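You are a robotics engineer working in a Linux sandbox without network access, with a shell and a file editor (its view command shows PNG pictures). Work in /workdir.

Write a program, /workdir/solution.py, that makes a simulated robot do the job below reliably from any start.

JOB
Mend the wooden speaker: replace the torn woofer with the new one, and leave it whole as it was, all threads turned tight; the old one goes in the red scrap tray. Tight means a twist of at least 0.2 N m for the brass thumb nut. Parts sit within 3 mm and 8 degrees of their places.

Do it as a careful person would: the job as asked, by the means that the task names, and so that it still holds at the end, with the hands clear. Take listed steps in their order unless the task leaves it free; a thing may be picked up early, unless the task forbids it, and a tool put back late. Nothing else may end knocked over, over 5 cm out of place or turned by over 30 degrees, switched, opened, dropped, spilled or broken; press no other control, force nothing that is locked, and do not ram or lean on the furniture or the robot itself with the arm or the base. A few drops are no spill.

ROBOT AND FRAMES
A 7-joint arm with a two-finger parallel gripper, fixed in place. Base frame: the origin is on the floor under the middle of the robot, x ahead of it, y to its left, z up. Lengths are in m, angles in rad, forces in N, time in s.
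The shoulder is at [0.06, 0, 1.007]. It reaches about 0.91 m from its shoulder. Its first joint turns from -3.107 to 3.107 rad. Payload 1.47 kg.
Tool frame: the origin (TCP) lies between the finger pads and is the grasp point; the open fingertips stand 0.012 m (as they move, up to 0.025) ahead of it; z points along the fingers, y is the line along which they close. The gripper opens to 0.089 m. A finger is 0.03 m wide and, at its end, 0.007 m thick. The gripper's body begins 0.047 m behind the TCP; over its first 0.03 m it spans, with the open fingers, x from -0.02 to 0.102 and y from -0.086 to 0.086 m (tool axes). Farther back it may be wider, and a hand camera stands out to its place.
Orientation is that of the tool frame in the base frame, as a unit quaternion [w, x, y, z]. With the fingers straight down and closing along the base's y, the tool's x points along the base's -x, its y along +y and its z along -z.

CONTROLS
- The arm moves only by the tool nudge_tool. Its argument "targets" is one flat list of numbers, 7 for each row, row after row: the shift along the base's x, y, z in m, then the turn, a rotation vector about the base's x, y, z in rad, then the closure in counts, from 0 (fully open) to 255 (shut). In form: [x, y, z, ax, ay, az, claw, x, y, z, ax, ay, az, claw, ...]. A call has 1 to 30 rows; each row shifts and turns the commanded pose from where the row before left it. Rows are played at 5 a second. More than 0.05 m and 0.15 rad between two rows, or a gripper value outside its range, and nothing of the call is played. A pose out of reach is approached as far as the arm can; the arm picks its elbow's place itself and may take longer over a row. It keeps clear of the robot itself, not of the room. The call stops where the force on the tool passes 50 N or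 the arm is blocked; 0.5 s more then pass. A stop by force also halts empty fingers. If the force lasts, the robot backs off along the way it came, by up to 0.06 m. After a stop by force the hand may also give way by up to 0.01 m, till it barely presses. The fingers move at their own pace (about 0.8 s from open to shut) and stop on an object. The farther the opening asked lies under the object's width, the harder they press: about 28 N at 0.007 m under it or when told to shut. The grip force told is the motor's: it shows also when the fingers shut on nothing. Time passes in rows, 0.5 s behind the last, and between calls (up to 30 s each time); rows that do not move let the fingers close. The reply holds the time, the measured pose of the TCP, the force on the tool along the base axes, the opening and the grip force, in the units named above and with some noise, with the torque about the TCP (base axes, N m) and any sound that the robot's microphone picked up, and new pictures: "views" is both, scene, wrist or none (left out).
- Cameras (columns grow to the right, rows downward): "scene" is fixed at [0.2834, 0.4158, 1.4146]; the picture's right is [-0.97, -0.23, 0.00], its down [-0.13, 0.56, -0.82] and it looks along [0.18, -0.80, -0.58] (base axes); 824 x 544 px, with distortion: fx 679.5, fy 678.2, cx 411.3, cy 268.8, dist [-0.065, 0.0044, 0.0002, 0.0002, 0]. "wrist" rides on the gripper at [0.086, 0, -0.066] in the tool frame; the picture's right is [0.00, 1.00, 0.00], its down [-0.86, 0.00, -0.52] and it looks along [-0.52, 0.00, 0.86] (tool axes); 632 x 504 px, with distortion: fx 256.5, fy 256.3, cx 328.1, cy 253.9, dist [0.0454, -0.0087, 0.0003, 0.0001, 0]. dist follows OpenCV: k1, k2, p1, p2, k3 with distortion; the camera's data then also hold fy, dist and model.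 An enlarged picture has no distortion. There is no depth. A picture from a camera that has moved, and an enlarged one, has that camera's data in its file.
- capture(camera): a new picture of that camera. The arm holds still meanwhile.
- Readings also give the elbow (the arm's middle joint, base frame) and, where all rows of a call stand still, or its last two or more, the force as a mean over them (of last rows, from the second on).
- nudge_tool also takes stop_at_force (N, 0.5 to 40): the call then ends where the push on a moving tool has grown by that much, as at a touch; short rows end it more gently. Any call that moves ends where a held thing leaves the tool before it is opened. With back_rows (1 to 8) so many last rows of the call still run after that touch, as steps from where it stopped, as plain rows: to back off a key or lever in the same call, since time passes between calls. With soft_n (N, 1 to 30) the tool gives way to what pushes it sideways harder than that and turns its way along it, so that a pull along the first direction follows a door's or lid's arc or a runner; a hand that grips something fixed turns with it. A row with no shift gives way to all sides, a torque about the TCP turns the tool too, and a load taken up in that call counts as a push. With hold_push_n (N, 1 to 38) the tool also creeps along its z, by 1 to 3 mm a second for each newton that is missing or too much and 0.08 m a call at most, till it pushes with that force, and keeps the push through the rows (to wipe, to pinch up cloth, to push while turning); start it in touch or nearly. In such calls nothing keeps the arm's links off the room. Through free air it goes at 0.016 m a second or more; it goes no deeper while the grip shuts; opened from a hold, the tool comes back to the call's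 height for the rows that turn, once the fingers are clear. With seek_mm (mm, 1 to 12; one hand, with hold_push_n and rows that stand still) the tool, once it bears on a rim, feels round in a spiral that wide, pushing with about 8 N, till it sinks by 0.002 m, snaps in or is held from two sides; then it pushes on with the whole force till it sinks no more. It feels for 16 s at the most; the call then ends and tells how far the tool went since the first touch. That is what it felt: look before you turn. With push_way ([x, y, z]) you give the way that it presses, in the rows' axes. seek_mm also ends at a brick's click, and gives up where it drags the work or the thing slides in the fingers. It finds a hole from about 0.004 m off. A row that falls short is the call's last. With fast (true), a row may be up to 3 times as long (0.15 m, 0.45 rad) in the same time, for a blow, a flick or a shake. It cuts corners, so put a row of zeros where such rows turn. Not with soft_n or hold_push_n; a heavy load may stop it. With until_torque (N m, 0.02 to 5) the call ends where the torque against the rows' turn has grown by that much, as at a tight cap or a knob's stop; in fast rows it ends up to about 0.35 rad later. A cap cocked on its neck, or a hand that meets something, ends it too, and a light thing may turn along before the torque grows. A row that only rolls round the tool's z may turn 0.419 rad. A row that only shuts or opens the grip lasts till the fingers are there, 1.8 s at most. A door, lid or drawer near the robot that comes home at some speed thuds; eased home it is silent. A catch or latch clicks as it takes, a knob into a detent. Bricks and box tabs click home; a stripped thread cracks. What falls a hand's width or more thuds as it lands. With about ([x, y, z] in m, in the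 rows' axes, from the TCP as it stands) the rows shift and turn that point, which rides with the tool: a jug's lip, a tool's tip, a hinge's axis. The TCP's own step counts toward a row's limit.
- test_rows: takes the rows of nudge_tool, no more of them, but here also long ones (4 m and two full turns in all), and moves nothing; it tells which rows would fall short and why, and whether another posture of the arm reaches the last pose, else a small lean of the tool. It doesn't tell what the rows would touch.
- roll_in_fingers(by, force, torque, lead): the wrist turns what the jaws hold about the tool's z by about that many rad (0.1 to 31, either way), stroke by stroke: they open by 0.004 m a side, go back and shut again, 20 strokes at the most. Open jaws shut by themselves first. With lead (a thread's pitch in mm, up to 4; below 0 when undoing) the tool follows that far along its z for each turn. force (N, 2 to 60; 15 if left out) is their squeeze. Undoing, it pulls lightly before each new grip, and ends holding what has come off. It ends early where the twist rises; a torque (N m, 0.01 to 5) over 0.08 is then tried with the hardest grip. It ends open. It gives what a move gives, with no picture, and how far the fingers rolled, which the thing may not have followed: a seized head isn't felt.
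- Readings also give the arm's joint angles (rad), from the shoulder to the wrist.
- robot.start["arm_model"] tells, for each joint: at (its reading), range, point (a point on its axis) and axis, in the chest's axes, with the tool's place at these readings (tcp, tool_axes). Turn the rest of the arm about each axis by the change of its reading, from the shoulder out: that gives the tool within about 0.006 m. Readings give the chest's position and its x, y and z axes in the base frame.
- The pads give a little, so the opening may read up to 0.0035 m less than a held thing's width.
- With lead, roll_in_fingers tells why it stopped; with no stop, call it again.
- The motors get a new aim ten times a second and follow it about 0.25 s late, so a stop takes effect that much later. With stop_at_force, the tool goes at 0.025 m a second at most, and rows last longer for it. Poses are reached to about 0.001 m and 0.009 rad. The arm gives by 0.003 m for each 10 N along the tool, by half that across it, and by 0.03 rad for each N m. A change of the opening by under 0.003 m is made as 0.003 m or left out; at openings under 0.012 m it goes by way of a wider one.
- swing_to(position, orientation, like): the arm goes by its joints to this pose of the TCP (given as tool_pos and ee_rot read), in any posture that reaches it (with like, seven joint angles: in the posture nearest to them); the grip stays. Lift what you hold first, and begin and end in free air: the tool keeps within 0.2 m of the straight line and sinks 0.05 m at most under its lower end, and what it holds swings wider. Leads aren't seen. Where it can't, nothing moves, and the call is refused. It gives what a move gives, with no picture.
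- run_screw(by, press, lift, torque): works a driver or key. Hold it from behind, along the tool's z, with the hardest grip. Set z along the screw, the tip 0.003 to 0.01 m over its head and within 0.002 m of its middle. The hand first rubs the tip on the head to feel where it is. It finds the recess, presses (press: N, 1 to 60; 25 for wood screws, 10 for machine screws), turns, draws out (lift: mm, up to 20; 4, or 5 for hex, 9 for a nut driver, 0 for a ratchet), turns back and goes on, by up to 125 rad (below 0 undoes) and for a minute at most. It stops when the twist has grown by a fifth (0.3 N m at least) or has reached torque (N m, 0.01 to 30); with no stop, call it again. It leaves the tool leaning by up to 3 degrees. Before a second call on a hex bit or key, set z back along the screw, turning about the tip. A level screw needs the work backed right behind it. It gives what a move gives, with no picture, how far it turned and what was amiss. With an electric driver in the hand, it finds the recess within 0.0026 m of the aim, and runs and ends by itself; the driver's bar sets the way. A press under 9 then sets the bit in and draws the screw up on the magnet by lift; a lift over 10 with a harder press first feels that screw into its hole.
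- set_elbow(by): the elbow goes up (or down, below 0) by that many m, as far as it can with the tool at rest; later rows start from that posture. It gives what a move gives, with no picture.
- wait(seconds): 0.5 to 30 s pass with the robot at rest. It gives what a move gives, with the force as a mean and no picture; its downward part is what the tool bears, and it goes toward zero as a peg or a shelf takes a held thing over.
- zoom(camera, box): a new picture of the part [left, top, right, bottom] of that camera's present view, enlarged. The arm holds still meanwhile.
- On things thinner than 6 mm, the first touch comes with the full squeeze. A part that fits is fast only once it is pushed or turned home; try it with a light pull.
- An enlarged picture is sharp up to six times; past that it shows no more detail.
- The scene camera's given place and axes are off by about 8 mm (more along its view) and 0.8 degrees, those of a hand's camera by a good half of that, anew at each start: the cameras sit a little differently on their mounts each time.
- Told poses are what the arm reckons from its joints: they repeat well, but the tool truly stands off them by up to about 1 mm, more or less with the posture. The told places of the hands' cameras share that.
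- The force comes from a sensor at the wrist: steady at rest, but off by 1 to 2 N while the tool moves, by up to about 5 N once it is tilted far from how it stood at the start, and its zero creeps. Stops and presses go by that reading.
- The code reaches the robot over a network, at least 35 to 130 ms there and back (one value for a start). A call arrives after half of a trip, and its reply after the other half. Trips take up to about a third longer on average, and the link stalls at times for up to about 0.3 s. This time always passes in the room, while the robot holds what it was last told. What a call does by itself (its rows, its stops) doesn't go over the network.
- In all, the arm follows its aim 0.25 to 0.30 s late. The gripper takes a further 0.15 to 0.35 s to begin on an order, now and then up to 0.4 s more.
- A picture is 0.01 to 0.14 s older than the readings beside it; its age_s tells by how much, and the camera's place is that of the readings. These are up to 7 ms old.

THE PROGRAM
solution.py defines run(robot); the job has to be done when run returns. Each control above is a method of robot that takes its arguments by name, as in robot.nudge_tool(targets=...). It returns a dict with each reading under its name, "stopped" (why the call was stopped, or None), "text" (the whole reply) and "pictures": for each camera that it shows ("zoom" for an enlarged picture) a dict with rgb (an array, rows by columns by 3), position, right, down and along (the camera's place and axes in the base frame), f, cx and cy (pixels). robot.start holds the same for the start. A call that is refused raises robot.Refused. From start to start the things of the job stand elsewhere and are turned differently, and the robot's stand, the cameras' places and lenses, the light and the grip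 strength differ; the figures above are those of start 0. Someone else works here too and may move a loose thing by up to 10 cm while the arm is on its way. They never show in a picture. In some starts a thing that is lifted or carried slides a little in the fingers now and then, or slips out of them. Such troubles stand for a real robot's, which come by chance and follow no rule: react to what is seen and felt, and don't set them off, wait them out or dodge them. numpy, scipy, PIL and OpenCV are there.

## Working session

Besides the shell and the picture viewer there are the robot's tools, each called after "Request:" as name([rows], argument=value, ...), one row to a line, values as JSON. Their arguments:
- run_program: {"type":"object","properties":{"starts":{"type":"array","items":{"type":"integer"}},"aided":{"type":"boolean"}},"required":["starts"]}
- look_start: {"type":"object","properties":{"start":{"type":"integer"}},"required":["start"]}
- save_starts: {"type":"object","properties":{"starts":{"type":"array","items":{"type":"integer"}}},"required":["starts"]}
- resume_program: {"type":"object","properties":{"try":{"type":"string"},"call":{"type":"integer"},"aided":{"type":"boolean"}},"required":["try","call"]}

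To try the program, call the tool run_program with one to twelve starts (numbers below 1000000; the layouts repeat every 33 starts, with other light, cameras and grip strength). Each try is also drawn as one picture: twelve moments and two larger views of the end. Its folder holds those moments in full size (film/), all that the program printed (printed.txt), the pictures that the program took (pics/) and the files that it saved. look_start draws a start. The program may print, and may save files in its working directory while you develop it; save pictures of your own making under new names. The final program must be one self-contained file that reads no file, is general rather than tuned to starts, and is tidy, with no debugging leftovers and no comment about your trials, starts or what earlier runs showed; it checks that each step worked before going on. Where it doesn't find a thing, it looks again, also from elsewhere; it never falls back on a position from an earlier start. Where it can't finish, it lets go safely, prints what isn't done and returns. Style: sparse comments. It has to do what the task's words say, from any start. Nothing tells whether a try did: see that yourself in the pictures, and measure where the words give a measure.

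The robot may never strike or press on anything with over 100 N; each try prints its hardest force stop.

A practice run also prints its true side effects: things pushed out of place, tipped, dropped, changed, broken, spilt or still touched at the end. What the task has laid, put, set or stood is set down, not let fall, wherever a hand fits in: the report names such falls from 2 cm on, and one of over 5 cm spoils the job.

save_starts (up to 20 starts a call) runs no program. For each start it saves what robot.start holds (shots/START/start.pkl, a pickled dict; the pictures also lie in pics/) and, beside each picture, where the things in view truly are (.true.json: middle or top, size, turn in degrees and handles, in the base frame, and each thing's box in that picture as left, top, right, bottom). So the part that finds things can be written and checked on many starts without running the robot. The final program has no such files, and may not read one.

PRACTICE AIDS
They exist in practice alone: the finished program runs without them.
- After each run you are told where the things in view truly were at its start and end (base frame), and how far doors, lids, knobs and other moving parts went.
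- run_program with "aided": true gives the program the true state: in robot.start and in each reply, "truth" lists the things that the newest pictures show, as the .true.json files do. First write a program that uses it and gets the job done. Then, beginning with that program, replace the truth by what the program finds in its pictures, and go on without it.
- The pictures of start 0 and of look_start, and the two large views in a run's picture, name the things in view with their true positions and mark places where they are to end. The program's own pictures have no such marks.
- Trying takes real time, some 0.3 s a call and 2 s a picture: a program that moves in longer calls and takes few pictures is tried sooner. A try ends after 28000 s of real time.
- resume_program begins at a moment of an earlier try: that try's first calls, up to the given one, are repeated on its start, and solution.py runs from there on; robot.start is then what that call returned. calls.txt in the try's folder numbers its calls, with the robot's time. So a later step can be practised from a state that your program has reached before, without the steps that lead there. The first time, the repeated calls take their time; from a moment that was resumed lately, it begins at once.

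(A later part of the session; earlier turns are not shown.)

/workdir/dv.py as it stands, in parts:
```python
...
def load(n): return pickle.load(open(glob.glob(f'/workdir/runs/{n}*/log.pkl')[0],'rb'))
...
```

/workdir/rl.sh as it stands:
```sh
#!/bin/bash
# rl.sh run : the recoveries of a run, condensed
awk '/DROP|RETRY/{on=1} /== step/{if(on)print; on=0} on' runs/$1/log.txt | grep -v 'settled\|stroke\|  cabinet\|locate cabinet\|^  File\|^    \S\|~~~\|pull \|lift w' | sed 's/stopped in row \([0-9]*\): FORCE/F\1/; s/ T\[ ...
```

```bash
cd /workdir && for r in 37 39; do echo "##### $r"; ./rl.sh 023_start$r | grep -v "last look\|locate\|inspect\|sought" | cut -c1-135; done
```

```text
##### 37
 182 377 DROP nut 3 15 [33.24 16.31 90.43]
 182 377 RETRY the hand was stopped on its way w0.0000 F[-0.3 -0.2 0. ] j7 -0.31 
 196 394 examine nut [33.22 16.33 83.17] (0.3215 0.1254 0.8367 y-73.5 t60.0) -0.5 0.27 te [ 42.13 -18.59 17.76] tilt 0
 205 414 examine nut [32.76 13.12 83.19] none False 0.0 
 224 449 try [35.5 12. 74. ] 0.86
 233 461 examine nut [35.5 12. 84.78] (0.3677 0.1107 0.8442 y-36.8 t0.3) 1.0 0.39 te [ 0.31 0.26 -0.19] tilt 0
 242 481 examine nut [36.77 11.07 85.39] (0.3677 0.1106 0.8444 y-82.1 t0.4) 1.0 0.41 te [ 0.31 0.37 -0.38] tilt 0
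 250 499 grasp nut [0.12 0.21 -0.62 mm | -0.1 0.1 -0.1 deg] 0.0 w0.0255 F[-1.5 -1.5 0.6] j7 1.02 
 278 564 hold nut [0.25 -0.35 -3.55 mm | -0.0 0.3 -0.0 deg] 0.68 -0.08 te [0.8 0.21 0.38] tilt 0
 281 570 lower 3.5 [ 0.5 0.08 -0.48] w0.0260 F[-0.1 -0.4 0.2] j7 0.08 F6
 283 573 == step 6 take_off clamp ring
 348 677 RETRY the new woofer is not where it was w0.0395 F[-0.5 -0.4 -0.2] j7 -1.90 
 360 695 examine new woofer [70.37 5.71 79.3 ] (0.6810 0.0047 0.7397 y126.1 t0.5) 1.0 0.76 te [ 0.66 -0.35 -0.11] tilt 0
 369 713 examine new woofer [68.11 0.52 79.27] (0.6810 0.0047 0.7398 y125.7 t0.3) 1.0 0.8 te [ 0.47 -0.14 -0.31] tilt 0
 387 744 grasp new woofer [0.06 -0.12 0.20 mm | -0.1 -0.1 0.2 deg] 0.0 w0.0221 F[-0.4 -0.3 0. ] j7 -2.07 
 393 757 hold new woofer [0.07 0.05 -0.25 mm | 0.1 -0.1 -0.2 deg] 0.65 0.63 te [-0.08 0.68 0.57] tilt 0
 397 765 lower 4 [-0.09 -0.04 -0.05] w0.0221 F[-1.4 -0.6 -1.1] j7 1.19 F6
 398 766 lower 6 [-0.09 -0.04 -0.05] w0.0221 F[-0.5 -0.4 -2.8] j7 1.19 F3
 401 769 == step 9 put_on clamp ring
 423 804 DROP clamp ring 0 23 [ 68.48 -12.15 82.61]
 423 804 RETRY the hand was stopped on its way w0.0000 F[-0.8 -0.6 -0.4] j7 -0.89 
 437 824 examine clamp ring [ 72.06 -16.39 75.2 ] (0.7194 -0.1616 0.7397 y130.8 t0.2) 1.0 0.89 te [ 0.64 -0.36 0.33] tilt 0
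 446 842 examine clamp ring [ 71.94 -16.17 75.17] (0.7190 -0.1617 0.7396 y-49.2 t0.3) 1.0 0.86 te [ 0.96 -0.24 0.42] tilt 0
 462 873 grasp clamp ring [0.25 0.26 0.10 mm | 0.0 -0.4 -0.0 deg] 0.0 w0.0156 F[-1.2 -0.2 -0.4] j7 -0.90 
 468 883 hold clamp ring [0.28 0.10 -0.28 mm | -0.0 0.0 0.3 deg] 0.63 0.5 te [0.1 0.2 0.25] tilt 0
 471 889 lower 4 [0.77 0.68 0.14] w0.0156 F[-0.9 -0.5 -0.2] j7 -0.25 F7
 472 890 lower 5 [ 0.37 -0.62 0.04] w0.0156 F[-0.7 -0.4 -0.3] j7 -0.26 F3
 475 893 == step 10 put_on nut
 488 916 RETRY the fingers met something over the nut w0.0380 F[-0.5 -0.4 -0.3] j7 1.29 
 500 931 examine nut [56.53 22.47 74.98] (0.5664 0.2240 0.7402 y10.3 t3.6) 1.0 0.51 te [-0.1 0.76 -0.2 ] tilt 0
 509 952 examine nut [56.6 22.44 74.99] (0.5656 0.2238 0.7405 y111.4 t2.4) 1.0 0.5 te [ 0.37 0.94 -0.45] tilt 0
 509 952 odd grip (0.5668 0.2287 0.7710 y75.9 t1.0) lean 0.06 left 0.00 w 0.0255 cost 0.9 [0.]
 513 971 grasp nut [-0.04 0.54 -0.58 mm | 0.0 -0.1 0.2 deg] 0.02 w0.0260 F[-0.6 -0.6 -0.1] j7 -0.74 
 517 985 hold nut [0.63 -0.04 -0.70 mm | -0.0 -2.2 -0.0 deg] 0.74 0.07 te [0.42 0.57 0.53] tilt 3
 519 990 lower 3.5 [-0.02 -0.5 0.48] w0.0260 F[-0.7 -0.3 0. ] j7 1.26 F5
 535 1017 RETRY the fingers met something over the nut w0.0380 F[-0.4 -0.5 -0.2] j7 1.27 
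 547 1032 examine nut [56.07 22.92 74.98] (0.5604 0.2280 0.7401 y-64.6 t2.8) 1.0 0.48 te [ 0.45 0.73 -0.08] tilt 0
 556 1053 examine nut [56.06 22.84 74.98] (0.5606 0.2279 0.7405 y-119.3 t2.5) 1.0 0.42 te [ 0.29 0.81 -0.52] tilt 0
 575 1090 odd grip (0.5620 0.2328 0.7711 y75.0 t0.9) lean 0.06 left 0.00 w 0.0255 cost 0.9 [0.]
 579 1105 grasp nut [0.12 0.22 0.79 mm | 0.2 0.0 -0.0 deg] 0.02 w0.0255 F[-0.4 -0.4 -0.2] j7 -0.80 
 583 1119 hold nut [0.31 -0.06 -1.33 mm | 0.0 -1.8 -0.0 deg] 0.65 0.02 te [ 0.46 -0.51 1.31] tilt 2
 586 1125 lower 3.5 [-0.05 -0.11 -0.87] w0.0252 F[-0.6 -0.5 -0.1] j7 1.14 F7
 608 1157 RETRY the fingers met something over the nut w0.0377 F[-0.5 -0.8 -0.5] j7 1.23 
 620 1172 examine nut [56.07 22.93 74.98] (0.5604 0.2295 0.7405 y-0.6 t2.1) 1.0 0.43 te [ 0.33 0.62 -0.5 ] tilt 0
 629 1193 examine nut [56.08 22.93 75.02] (0.5605 0.2284 0.7406 y10.3 t2.9) 1.0 0.48 te [ 0.44 1.22 -0.55] tilt 0
 629 1193 odd grip (0.5618 0.2336 0.7711 y75.7 t0.5) lean 0.06 left 0.00 w 0.0255 cost 0.9 [0.]
 633 1212 grasp nut [-0.07 0.13 0.38 mm | -0.2 0.1 -0.0 deg] 0.01 w0.0252 F[-0.3 -0.6 0.1] j7 -0.79 
 637 1226 hold nut [1.08 -0.06 -0.82 mm | 0.0 -2.9 0.0 deg] 0.75 0.01 te [ 0.01 -0.24 0.41] tilt 3
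 641 1233 lower 3.5 [ 0.59 0.31 -0.41] w0.0252 F[-0.5 -0.6 0.4] j7 1.13 F7
 658 1261 grasp nut [0.56 0.59 0.50 mm | 0.1 -0.0 0.0 deg] 0.0 w0.0255 F[-0.4 -0.6 -0.4] j7 1.22 
 664 1268 hold nut [0.02 -0.06 -0.09 mm | 0.0 -0.2 0.0 deg] 0.74 0.62 te [ 0.11 -0.39 -0.51] tilt 0
 667 1272 lower 4 [-0.5 -0.61 -0. ] w0.0255 F[-0.9 -1. 0.2] j7 1.26 F5
 693 1336 == step 11 put_on nut
 712 1369 DROP nut 9 21 [31.6 18.05 90.18]
 712 1369 RETRY the hand was stopped on its way w0.0000 F[-0.4 0.1 -0.5] j7 0.40 
 726 1388 examine nut [31.62 18.06 74.98] (0.3045 0.1982 0.7403 y-64.6 t2.2) 1.0 0.48 te [ 0.28 -0.25 -0.31] tilt 0
 735 1409 examine nut [30.48 19.83 75.01] (0.3051 0.1986 0.7407 y-155.1 t1.2) 1.0 0.51 te [ 0.06 -0.53 -0.71] tilt 0
 735 1409 odd grip (0.3012 0.2033 0.7755 y122.2 t2.7) lean -0.04 left 0.00 w 0.0255 cost 1.1 [0.]
 741 1432 grasp nut [-0.07 -0.32 0.17 mm | -0.2 0.0 -0.1 deg] 0.05 w0.0260 F[-0.5 -0.3 0.1] j7 -1.34 
 745 1444 hold nut [-0.02 0.21 -0.71 mm | -0.0 -0.0 0.0 deg] 0.68 0.18 te [-0.54 0.44 -0.1 ] tilt 1
 747 1449 lower 3.5 [-0.04 0.05 1.2 ] w0.0260 F[-0.6 -0.5 0. ] j7 -0.08 F5
 763 1474 grasp nut [0.26 -0.02 0.80 mm | -0.3 0.0 -0.5 deg] 0.0 w0.0255 F[-0.3 -0.2 -0.3] j7 -0.01 
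 771 1486 hold nut [0.25 0.04 0.06 mm | -0.0 -0.1 -0.0 deg] 0.65 0.43 te [-0.05 -0.32 0.34] tilt 1
 775 1491 lower 4 [-0.31 -0.53 0. ] w0.0255 F[-0.4 -0.2 -0.4] j7 0.96 F6
 804 1562 == step 12 tighten nut
 893 1756 DROP red cap 2 13 [55.35 0.13 90.46]
 893 1756 RETRY the hand was stopped on its way w0.0000 F[-0.1 -0.2 -0.5] j7 0.81 
 907 1774 examine red cap [55.04 0.44 74.9 ] (0.5591 0.0002 0.7486 y39.2 t89.9) 0.0 0.62 te [-0.43 0.5 -0.65] tilt 90
 916 1790 examine red cap [56.48 -0.67 74.86] (0.5589 -0.0004 0.7474 y42.6 t88.1) 0.03 0.56 te [-0.38 1.02 0.23] tilt 90
 916 1790 odd grip (0.5721 -0.0160 0.7694 y-50.0 t16.0) lean 1.26 left 0.11 w 0.0160 cost 1.8 [0.]
 920 1809 grasp red cap [-0.16 -0.15 -0.59 mm | 0.2 0.3 -0.1 deg] 0.28 w0.0156 F[ 0.2 0. -0.2] j7 0.64 
 926 1829 lower 3.5 [-0.01 1.09 0.19] w0.0156 F[-1.1 -1. 1.3] j7 2.58 F7
 938 1848 examine red cap [65. -8.5 74.9] (0.6474 -0.0853 0.7396 y165.6 t0.8) 1.0 0.62 te [ 0.44 0.26 -0.59] tilt 0
 947 1864 examine red cap [64.75 -8.53 74.86] (0.6475 -0.0851 0.7403 y-13.7 t0.6) 1.0 0.64 te [ 0.37 0.14 -1.28] tilt 0
 947 1864 odd grip (0.6436 -0.0810 0.7741 y134.6 t1.8) lean -0.04 left 0.00 w 0.0160 cost 1.1 [0.]
 952 1886 grasp red cap [0.12 0.83 0.29 mm | 0.1 0.0 0.2 deg] 0.03 w0.0156 F[-0.4 -0.4 -0.2] j7 -2.20 
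 957 1899 hold red cap [0.60 -0.03 -1.12 mm | 0.1 -1.3 0.0 deg] 0.7 0.07 te [ 0.26 0.1 -0.16] tilt 1
 959 1905 lower 3.5 [-0.19 0.22 0.43] w0.0156 F[-0.5 0. 0. ] j7 -1.74 F6
 979 1939 grasp red cap [-0.53 0.01 -0.60 mm | 0.1 -0.6 -0.0 deg] 0.0 w0.0161 F[-0.2 0.1 -0.3] j7 0.04 
 985 1949 hold red cap [-0.89 -0.06 -0.60 mm | 0.0 0.7 -0.0 deg] 0.65 0.48 te [ 0.23 -0.19 0.4 ] tilt 0
 989 1954 lower 4 [-0.02 -0.59 1.4 ] w0.0161 F[-0.6 -0.8 0.3] j7 0.99 F5
 990 1956 ! nudge_tool stopped in row 9: the force on the tool changed by as much as was asked; the commanded pose now lies on the row'
 990 1956 lower 22 [-0.12 -0.89 0.1 ] w0.0161 F[-2.1 -2.3 2.1] j7 0.99 heard: snap | F9
1006 1975 == step 16 put_on black cap
##### 39
 142 268 DROP nut 15 18 [73.47 13.95 80.87]
 142 268 RETRY the hand was stopped on its way w0.0000 F[ 0.4 -0.5 0.6] j7 1.22 
 156 286 examine nut [73.5 13.99 74.98] (0.7597 0.1566 0.7541 y-159.4 t2.7) -1.0 0.45 te [-0.06 0.45 -0.11] tilt 180
 165 303 examine nut [76.02 15.65 74.44] (0.7598 0.1565 0.7542 y4.9 t1.2) -1.0 0.42 te [ 0.24 0.66 -0.24] tilt 180
 165 303 odd grip (0.7583 0.1474 0.7685 y-99.0 t9.3) lean 2.96 left 1.81 w 0.0255 cost 7.2 [0.]
 173 328 grasp nut [-0.43 -0.50 -0.30 mm | 0.1 -0.3 0.2 deg] 0.16 w0.0256 F[ 0.6 -0.4 1.3] j7 1.77 
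 179 348 lower 3.5 [-0.04 -0.05 32.15] w0.0256 F[ 3.1 -2.6 0.4] j7 2.61 F5
 179 348 RETRY the nut did not come down where it should w0.0256 F[ 3.1 -2.6 0.4] j7 2.61 F5
 184 360 hold nut [0.21 -0.52 4.45 mm | 0.0 1.1 -0.0 deg] 0.27 0.01 te [-0.2 -0.32 1.4 ] tilt 104
 186 366 lower 3.5 [0.5 1.72 1.25] w0.0256 F[ 1.5 -1.5 1.2] j7 1.50 F9
 203 393 examine nut [ 6. 59.5 74.98] (0.0654 0.5751 0.7402 y155.5 t3.8) 1.0 0.59 te [-0.11 0.6 -0.2 ] tilt 0
 212 411 examine nut [ 6.5 57.55 74.99] (0.0647 0.5759 0.7401 y-22.9 t0.7) 1.0 0.61 te [ 0.42 0.1 -0.07] tilt 0
 212 411 odd grip (0.0701 0.5754 0.7704 y-5.7 t1.7) lean -0.04 left 0.00 w 0.0255 cost 0.9 [0.]
 216 431 grasp nut [0.54 -0.31 -0.20 mm | -0.1 -0.4 0.1 deg] 0.03 w0.0260 F[0.4 0. 0.4] j7 1.69 
 220 446 hold nut [0.24 0.19 -0.29 mm | -0.0 -0.7 -0.0 deg] 0.86 0.38 te [-0.03 0.13 0.16] tilt 1
 222 451 lower 3.5 [ 0.37 -0.07 -0.15] w0.0260 F[ 0.7 -0.1 0.8] j7 1.14 F7
 228 459 == step 5 take_off nut
 271 557 DROP nut 12 17 [62.04 -5.11 84.67]
 271 557 RETRY the hand was stopped on its way w0.0000 F[0.3 0. 0.2] j7 0.95 
 285 575 examine nut [62.03 -5.05 74.98] (0.6210 -0.0526 0.7400 y169.3 t1.8) 1.0 0.58 te [0.04 0.35 0.04] tilt 0
 294 592 examine nut [62.09 -5.23 74.97] (0.6214 -0.0524 0.7404 y137.7 t1.3) 1.0 0.57 te [-0.23 0.3 -0.36] tilt 0
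 294 592 odd grip (0.6257 -0.0552 0.7708 y-32.7 t1.0) lean -0.04 left 0.00 w 0.0255 cost 0.9 [0.]
 298 610 grasp nut [0.09 -0.03 -0.74 mm | -0.2 -0.3 -0.1 deg] 0.02 w0.0252 F[ 0.4 -0.2 0.2] j7 0.47 
 302 620 hold nut [0.23 0.16 -0.43 mm | -0.0 -1.1 -0.0 deg] 0.79 0.17 te [-0.21 0.6 -0.06] tilt 1
 304 626 lower 3.5 [ 0.37 -0.21 0.59] w0.0252 F[-0.1 -0.1 0.8] j7 0.58 F6
 310 632 == step 6 take_off clamp ring
 382 744 DROP new woofer 20 28 [53.35 42.66 94.39]
 382 744 RETRY the hand was stopped on its way w0.0000 F[ 0.1 -0.4 0.1] j7 1.68 
 396 761 examine new woofer [53.49 42.54 79.3 ] (0.5264 0.3869 0.7395 y18.0 t1.1) 1.0 0.8 te [0.81 0.28 0.15] tilt 0
 405 779 examine new woofer [52.66 38.8 79.25] (0.5266 0.3878 0.7395 y18.3 t0.1) 1.0 0.83 te [0.65 0.08 0.06] tilt 0
 418 805 grasp new woofer [0.10 -0.25 0.10 mm | 0.1 0.1 -0.2 deg] 0.0 w0.0220 F[ 0.3 -0.6 0.5] j7 0.45 
 423 814 hold new woofer [-0.22 0.00 -0.46 mm | -0.0 0.1 -0.1 deg] 0.74 0.71 te [-0.1 -0.03 0.66] tilt 0
 428 822 lower 4 [-0.17 0.28 -0.36] w0.0220 F[-0.1 -0.4 -1.7] j7 1.26 F7
 429 824 lower 6 [-0.37 0.18 -0.26] w0.0220 F[-0.4 -0.1 -1.6] j7 1.26 F4
 432 826 == step 9 put_on clamp ring
 485 901 DROP nut 7 13 [60.41 17.67 90.11]
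 485 901 RETRY the hand was stopped on its way w0.0000 F[ 0.2 -0.6 0.4] j7 1.26 
 499 917 examine nut [60.41 17.68 74.98] none False 0.0 
 518 955 try [72. 12.5 74. ] 0.85
 527 966 examine nut [72. 12.5 74.98] (0.7293 0.1235 0.7400 y157.2 t0.3) 1.0 0.59 te [0.69 0.54 0.04] tilt 0
 536 984 examine nut [72.93 12.35 74.97] (0.7299 0.1234 0.7402 y22.6 t1.8) 1.0 0.6 te [ 0.31 0.47 -0.21] tilt 0
 536 984 odd grip (0.7339 0.1206 0.7707 y-34.8 t0.6) lean -0.04 left 0.00 w 0.0255 cost 0.9 [0.]
 540 1004 grasp nut [-0.19 0.26 -0.54 mm | 0.2 0.1 0.1 deg] 0.01 w0.0260 F[-0.1 -0.6 0.6] j7 0.84 
 542 1009 ! nudge_tool stopped in row 5: the held thing left the tool; the commanded pose is now the measured one
 542 1009 RETRY the hand was stopped on its way w0.0000 F[ 0. -0.8 0.1] j7 0.81 stopped in row 5: the held thing left the tool; the com
 556 1026 examine nut [72.76 12.58 74.98] (0.7396 0.1532 0.7533 y-47.6 t2.1) -1.0 0.44 te [ 0.12 -0.07 0.66] tilt 180
 565 1044 examine nut [74. 15.3 74.36] (0.7398 0.1528 0.7547 y52.1 t1.9) -1.0 0.42 te [-0.02 0.03 -0.7 ] tilt 180
 565 1044 odd grip (0.7400 0.1620 0.7690 y86.8 t9.3) lean 2.96 left 1.81 w 0.0255 cost 7.2 [0.]
 570 1065 grasp nut [-0.07 0.11 -0.48 mm | -0.2 -0.2 0.1 deg] 0.16 w0.0252 F[-0.1 -0.9 0. ] j7 -1.06 
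 575 1081 ! nudge_tool stopped in row 6: the arm was blocked (hand on something outside); the commanded pose is now the measured one
 575 1081 RETRY the hand was stopped on its way w0.0252 F[ 3.7 -4.9 -2.3] j7 -0.19 the wrist leant on something, up to 15 N | stops so 
 580 1093 hold nut [0.56 -0.60 4.04 mm | -0.0 -0.5 -0.0 deg] 0.38 0.06 te [-1.09 -0.15 2.71] tilt 105
 582 1094 ! nudge_tool stopped in row 1: the held thing left the tool; the commanded pose is now the measured one
 582 1094 lower 3.5 [-0.16 0.2 40.26] w0.0000 F[ 4.1 -4.5 -0.3] j7 0.17 stops so far: 1 | stopped in row 1: the held thing left the too
 582 1094 RETRY the nut did not come down where it should w0.0000 F[ 4.1 -4.5 -0.3] j7 0.17 stops so far: 1 | stopped in row 1: the hel
 590 1106 off course [-53.94 -100.05 0.40 mm | 0.1 0.1 -6.2 deg] [ 0.18 1.17 -0.81 0.48 -2.4 -1.62 2.87]
 601 1122 examine nut [71. 0.02 74.98] (0.6878 -0.0087 0.7400 y-15.9 t1.6) 1.0 0.57 te [ 0.19 0.51 -0.04] tilt 0
 610 1141 examine nut [68.78 -0.84 74.98] (0.6876 -0.0086 0.7396 y-141.4 t1.7) 1.0 0.53 te [0.31 0.49 0.43] tilt 0
 610 1141 odd grip (0.6845 -0.0125 0.7700 y-128.7 t0.7) lean -0.04 left 0.00 w 0.0255 cost 0.9 [0.]
 614 1163 grasp nut [-0.11 0.40 -0.10 mm | -0.0 -0.1 0.1 deg] 0.01 w0.0000 F[ 0. -0.7 0.6] j7 2.04 stops so far: 1
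 614 1163 RETRY the fingers missed the nut w0.0000 F[ 0. -0.7 0.6] j7 2.04 stops so far: 1
 628 1183 examine nut [68.76 -0.86 74.98] (0.7254 0.0299 0.7396 y78.7 t0.3) 1.0 0.54 te [0.62 0.11 0.35] tilt 0
 637 1198 examine nut [72.54 2.99 74.94] (0.7256 0.0300 0.7403 y70.7 t0.9) 1.0 0.58 te [ 0.31 -0.05 -0.29] tilt 0
 637 1198 odd grip (0.7257 0.0243 0.7706 y-93.3 t2.3) lean -0.04 left 0.00 w 0.0255 cost 0.9 [0.]
 648 1223 grasp nut [-0.74 -0.02 -0.29 mm | -0.3 0.1 -0.2 deg] 0.04 w0.0256 F[ 0. -0.7 0.3] j7 1.50 stops so far: 1
 653 1241 hold nut [-0.12 0.08 -0.09 mm | -0.0 -0.6 -0.0 deg] 0.78 0.44 te [0.19 0.43 0.47] tilt 1
 655 1246 lower 3.5 [-0. 0.38 0.11] w0.0252 F[ 0.3 -1. 0.7] j7 -2.34 stops so far: 1 | F6
 674 1277 grasp nut [0.06 -0.56 0.60 mm | -0.3 0.0 -0.2 deg] 0.0 w0.0260 F[ 0.1 -0.8 0.2] j7 0.00 stops so far: 1
 680 1287 hold nut [0.14 -0.12 -0.19 mm | 0.0 -0.0 -0.0 deg] 0.81 0.24 te [0.37 0.16 0.49] tilt 1
 684 1292 lower 4 [-0.43 0.22 -0.6 ] w0.0260 F[-1.3 -0.6 0.8] j7 1.33 stops so far: 1 | F6
 711 1356 == step 11 put_on nut
```

```bash
cd /workdir && ls runs/023_start39 | head -40; sed -n '575,584p' runs/023_start39/calls.txt | cut -c1-300; python - <<'EOF'
import pickle,numpy as np
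np.set_printoptions(precision=3,suppress=True,linewidth=170)
S=pickle.load(open('/workdir/runs/023_start39/state04.pkl','rb'))['start']
print(S['arm_model'])
EOF
```

```text
calls.txt
chances0518.png
film
film.png
log.txt
pics
printed.txt
solution.py
state01.pkl
state02.pkl
state03.pkl
state04.pkl
state05.pkl
state06.pkl
state07.pkl
state08.pkl
state09.pkl
state10.pkl
state11.pkl
state12.pkl
state13.pkl
state14.pkl
state15.pkl
state16.pkl
state17.pkl
views.pkl
575 1081.0 s nudge_tool
576 1083.0 s nudge_tool
577 1086.8 s nudge_tool
578 1087.9 s set_elbow
579 1092.8 s nudge_tool
580 1092.9 s zoom
581 1093.9 s nudge_tool
582 1094.3 s nudge_tool
583 1095.6 s nudge_tool
584 1097.0 s nudge_tool
{'at': [0.943, -0.25133, -0.35744, 2.03523, -0.08971, 1.3439, -2.52549], 'range': [[-3.05433, 3.05433], [-2.02458, 2.05949], [-3.05433, 3.05433], [-0.05236, 3.15905], [-3.05433, 3.05433], [-1.65806, 3.10669], [-3.05433, 3.05433]], 'point': [[0.06, 0.0, 0.0], [0.06, 0.0, 0.0], [0.0172, -0.059, 0.2838], [0.06, -0.0312, 0.296], [0.3506, 0.166, 0.294], [0.3506, 0.166, 0.294], [0.4125, 0.2099, 0.1969]], 'axis': [[0.0, 0.0, 1.0], [-0.8093, 0.5874, 0.0], [-0.1461, -0.2013, 0.9686], [-0.5591, 0.8245, 0.087], [0.7951, 0.563, -0.2255], [-0.5779, 0.8161, -0.0003], [-0.0004, -0.0006, -1.0]], 'slides': [False, False, False, False, False, False, False], 'tcp': [0.4125, 0.2098, 0.0471], 'tool_axes': [[-1.0, -0.0002, 0.0004], [-0.0002, 1.0, -0.0006], [-0.0004, -0.0006, -1.0]]}
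```

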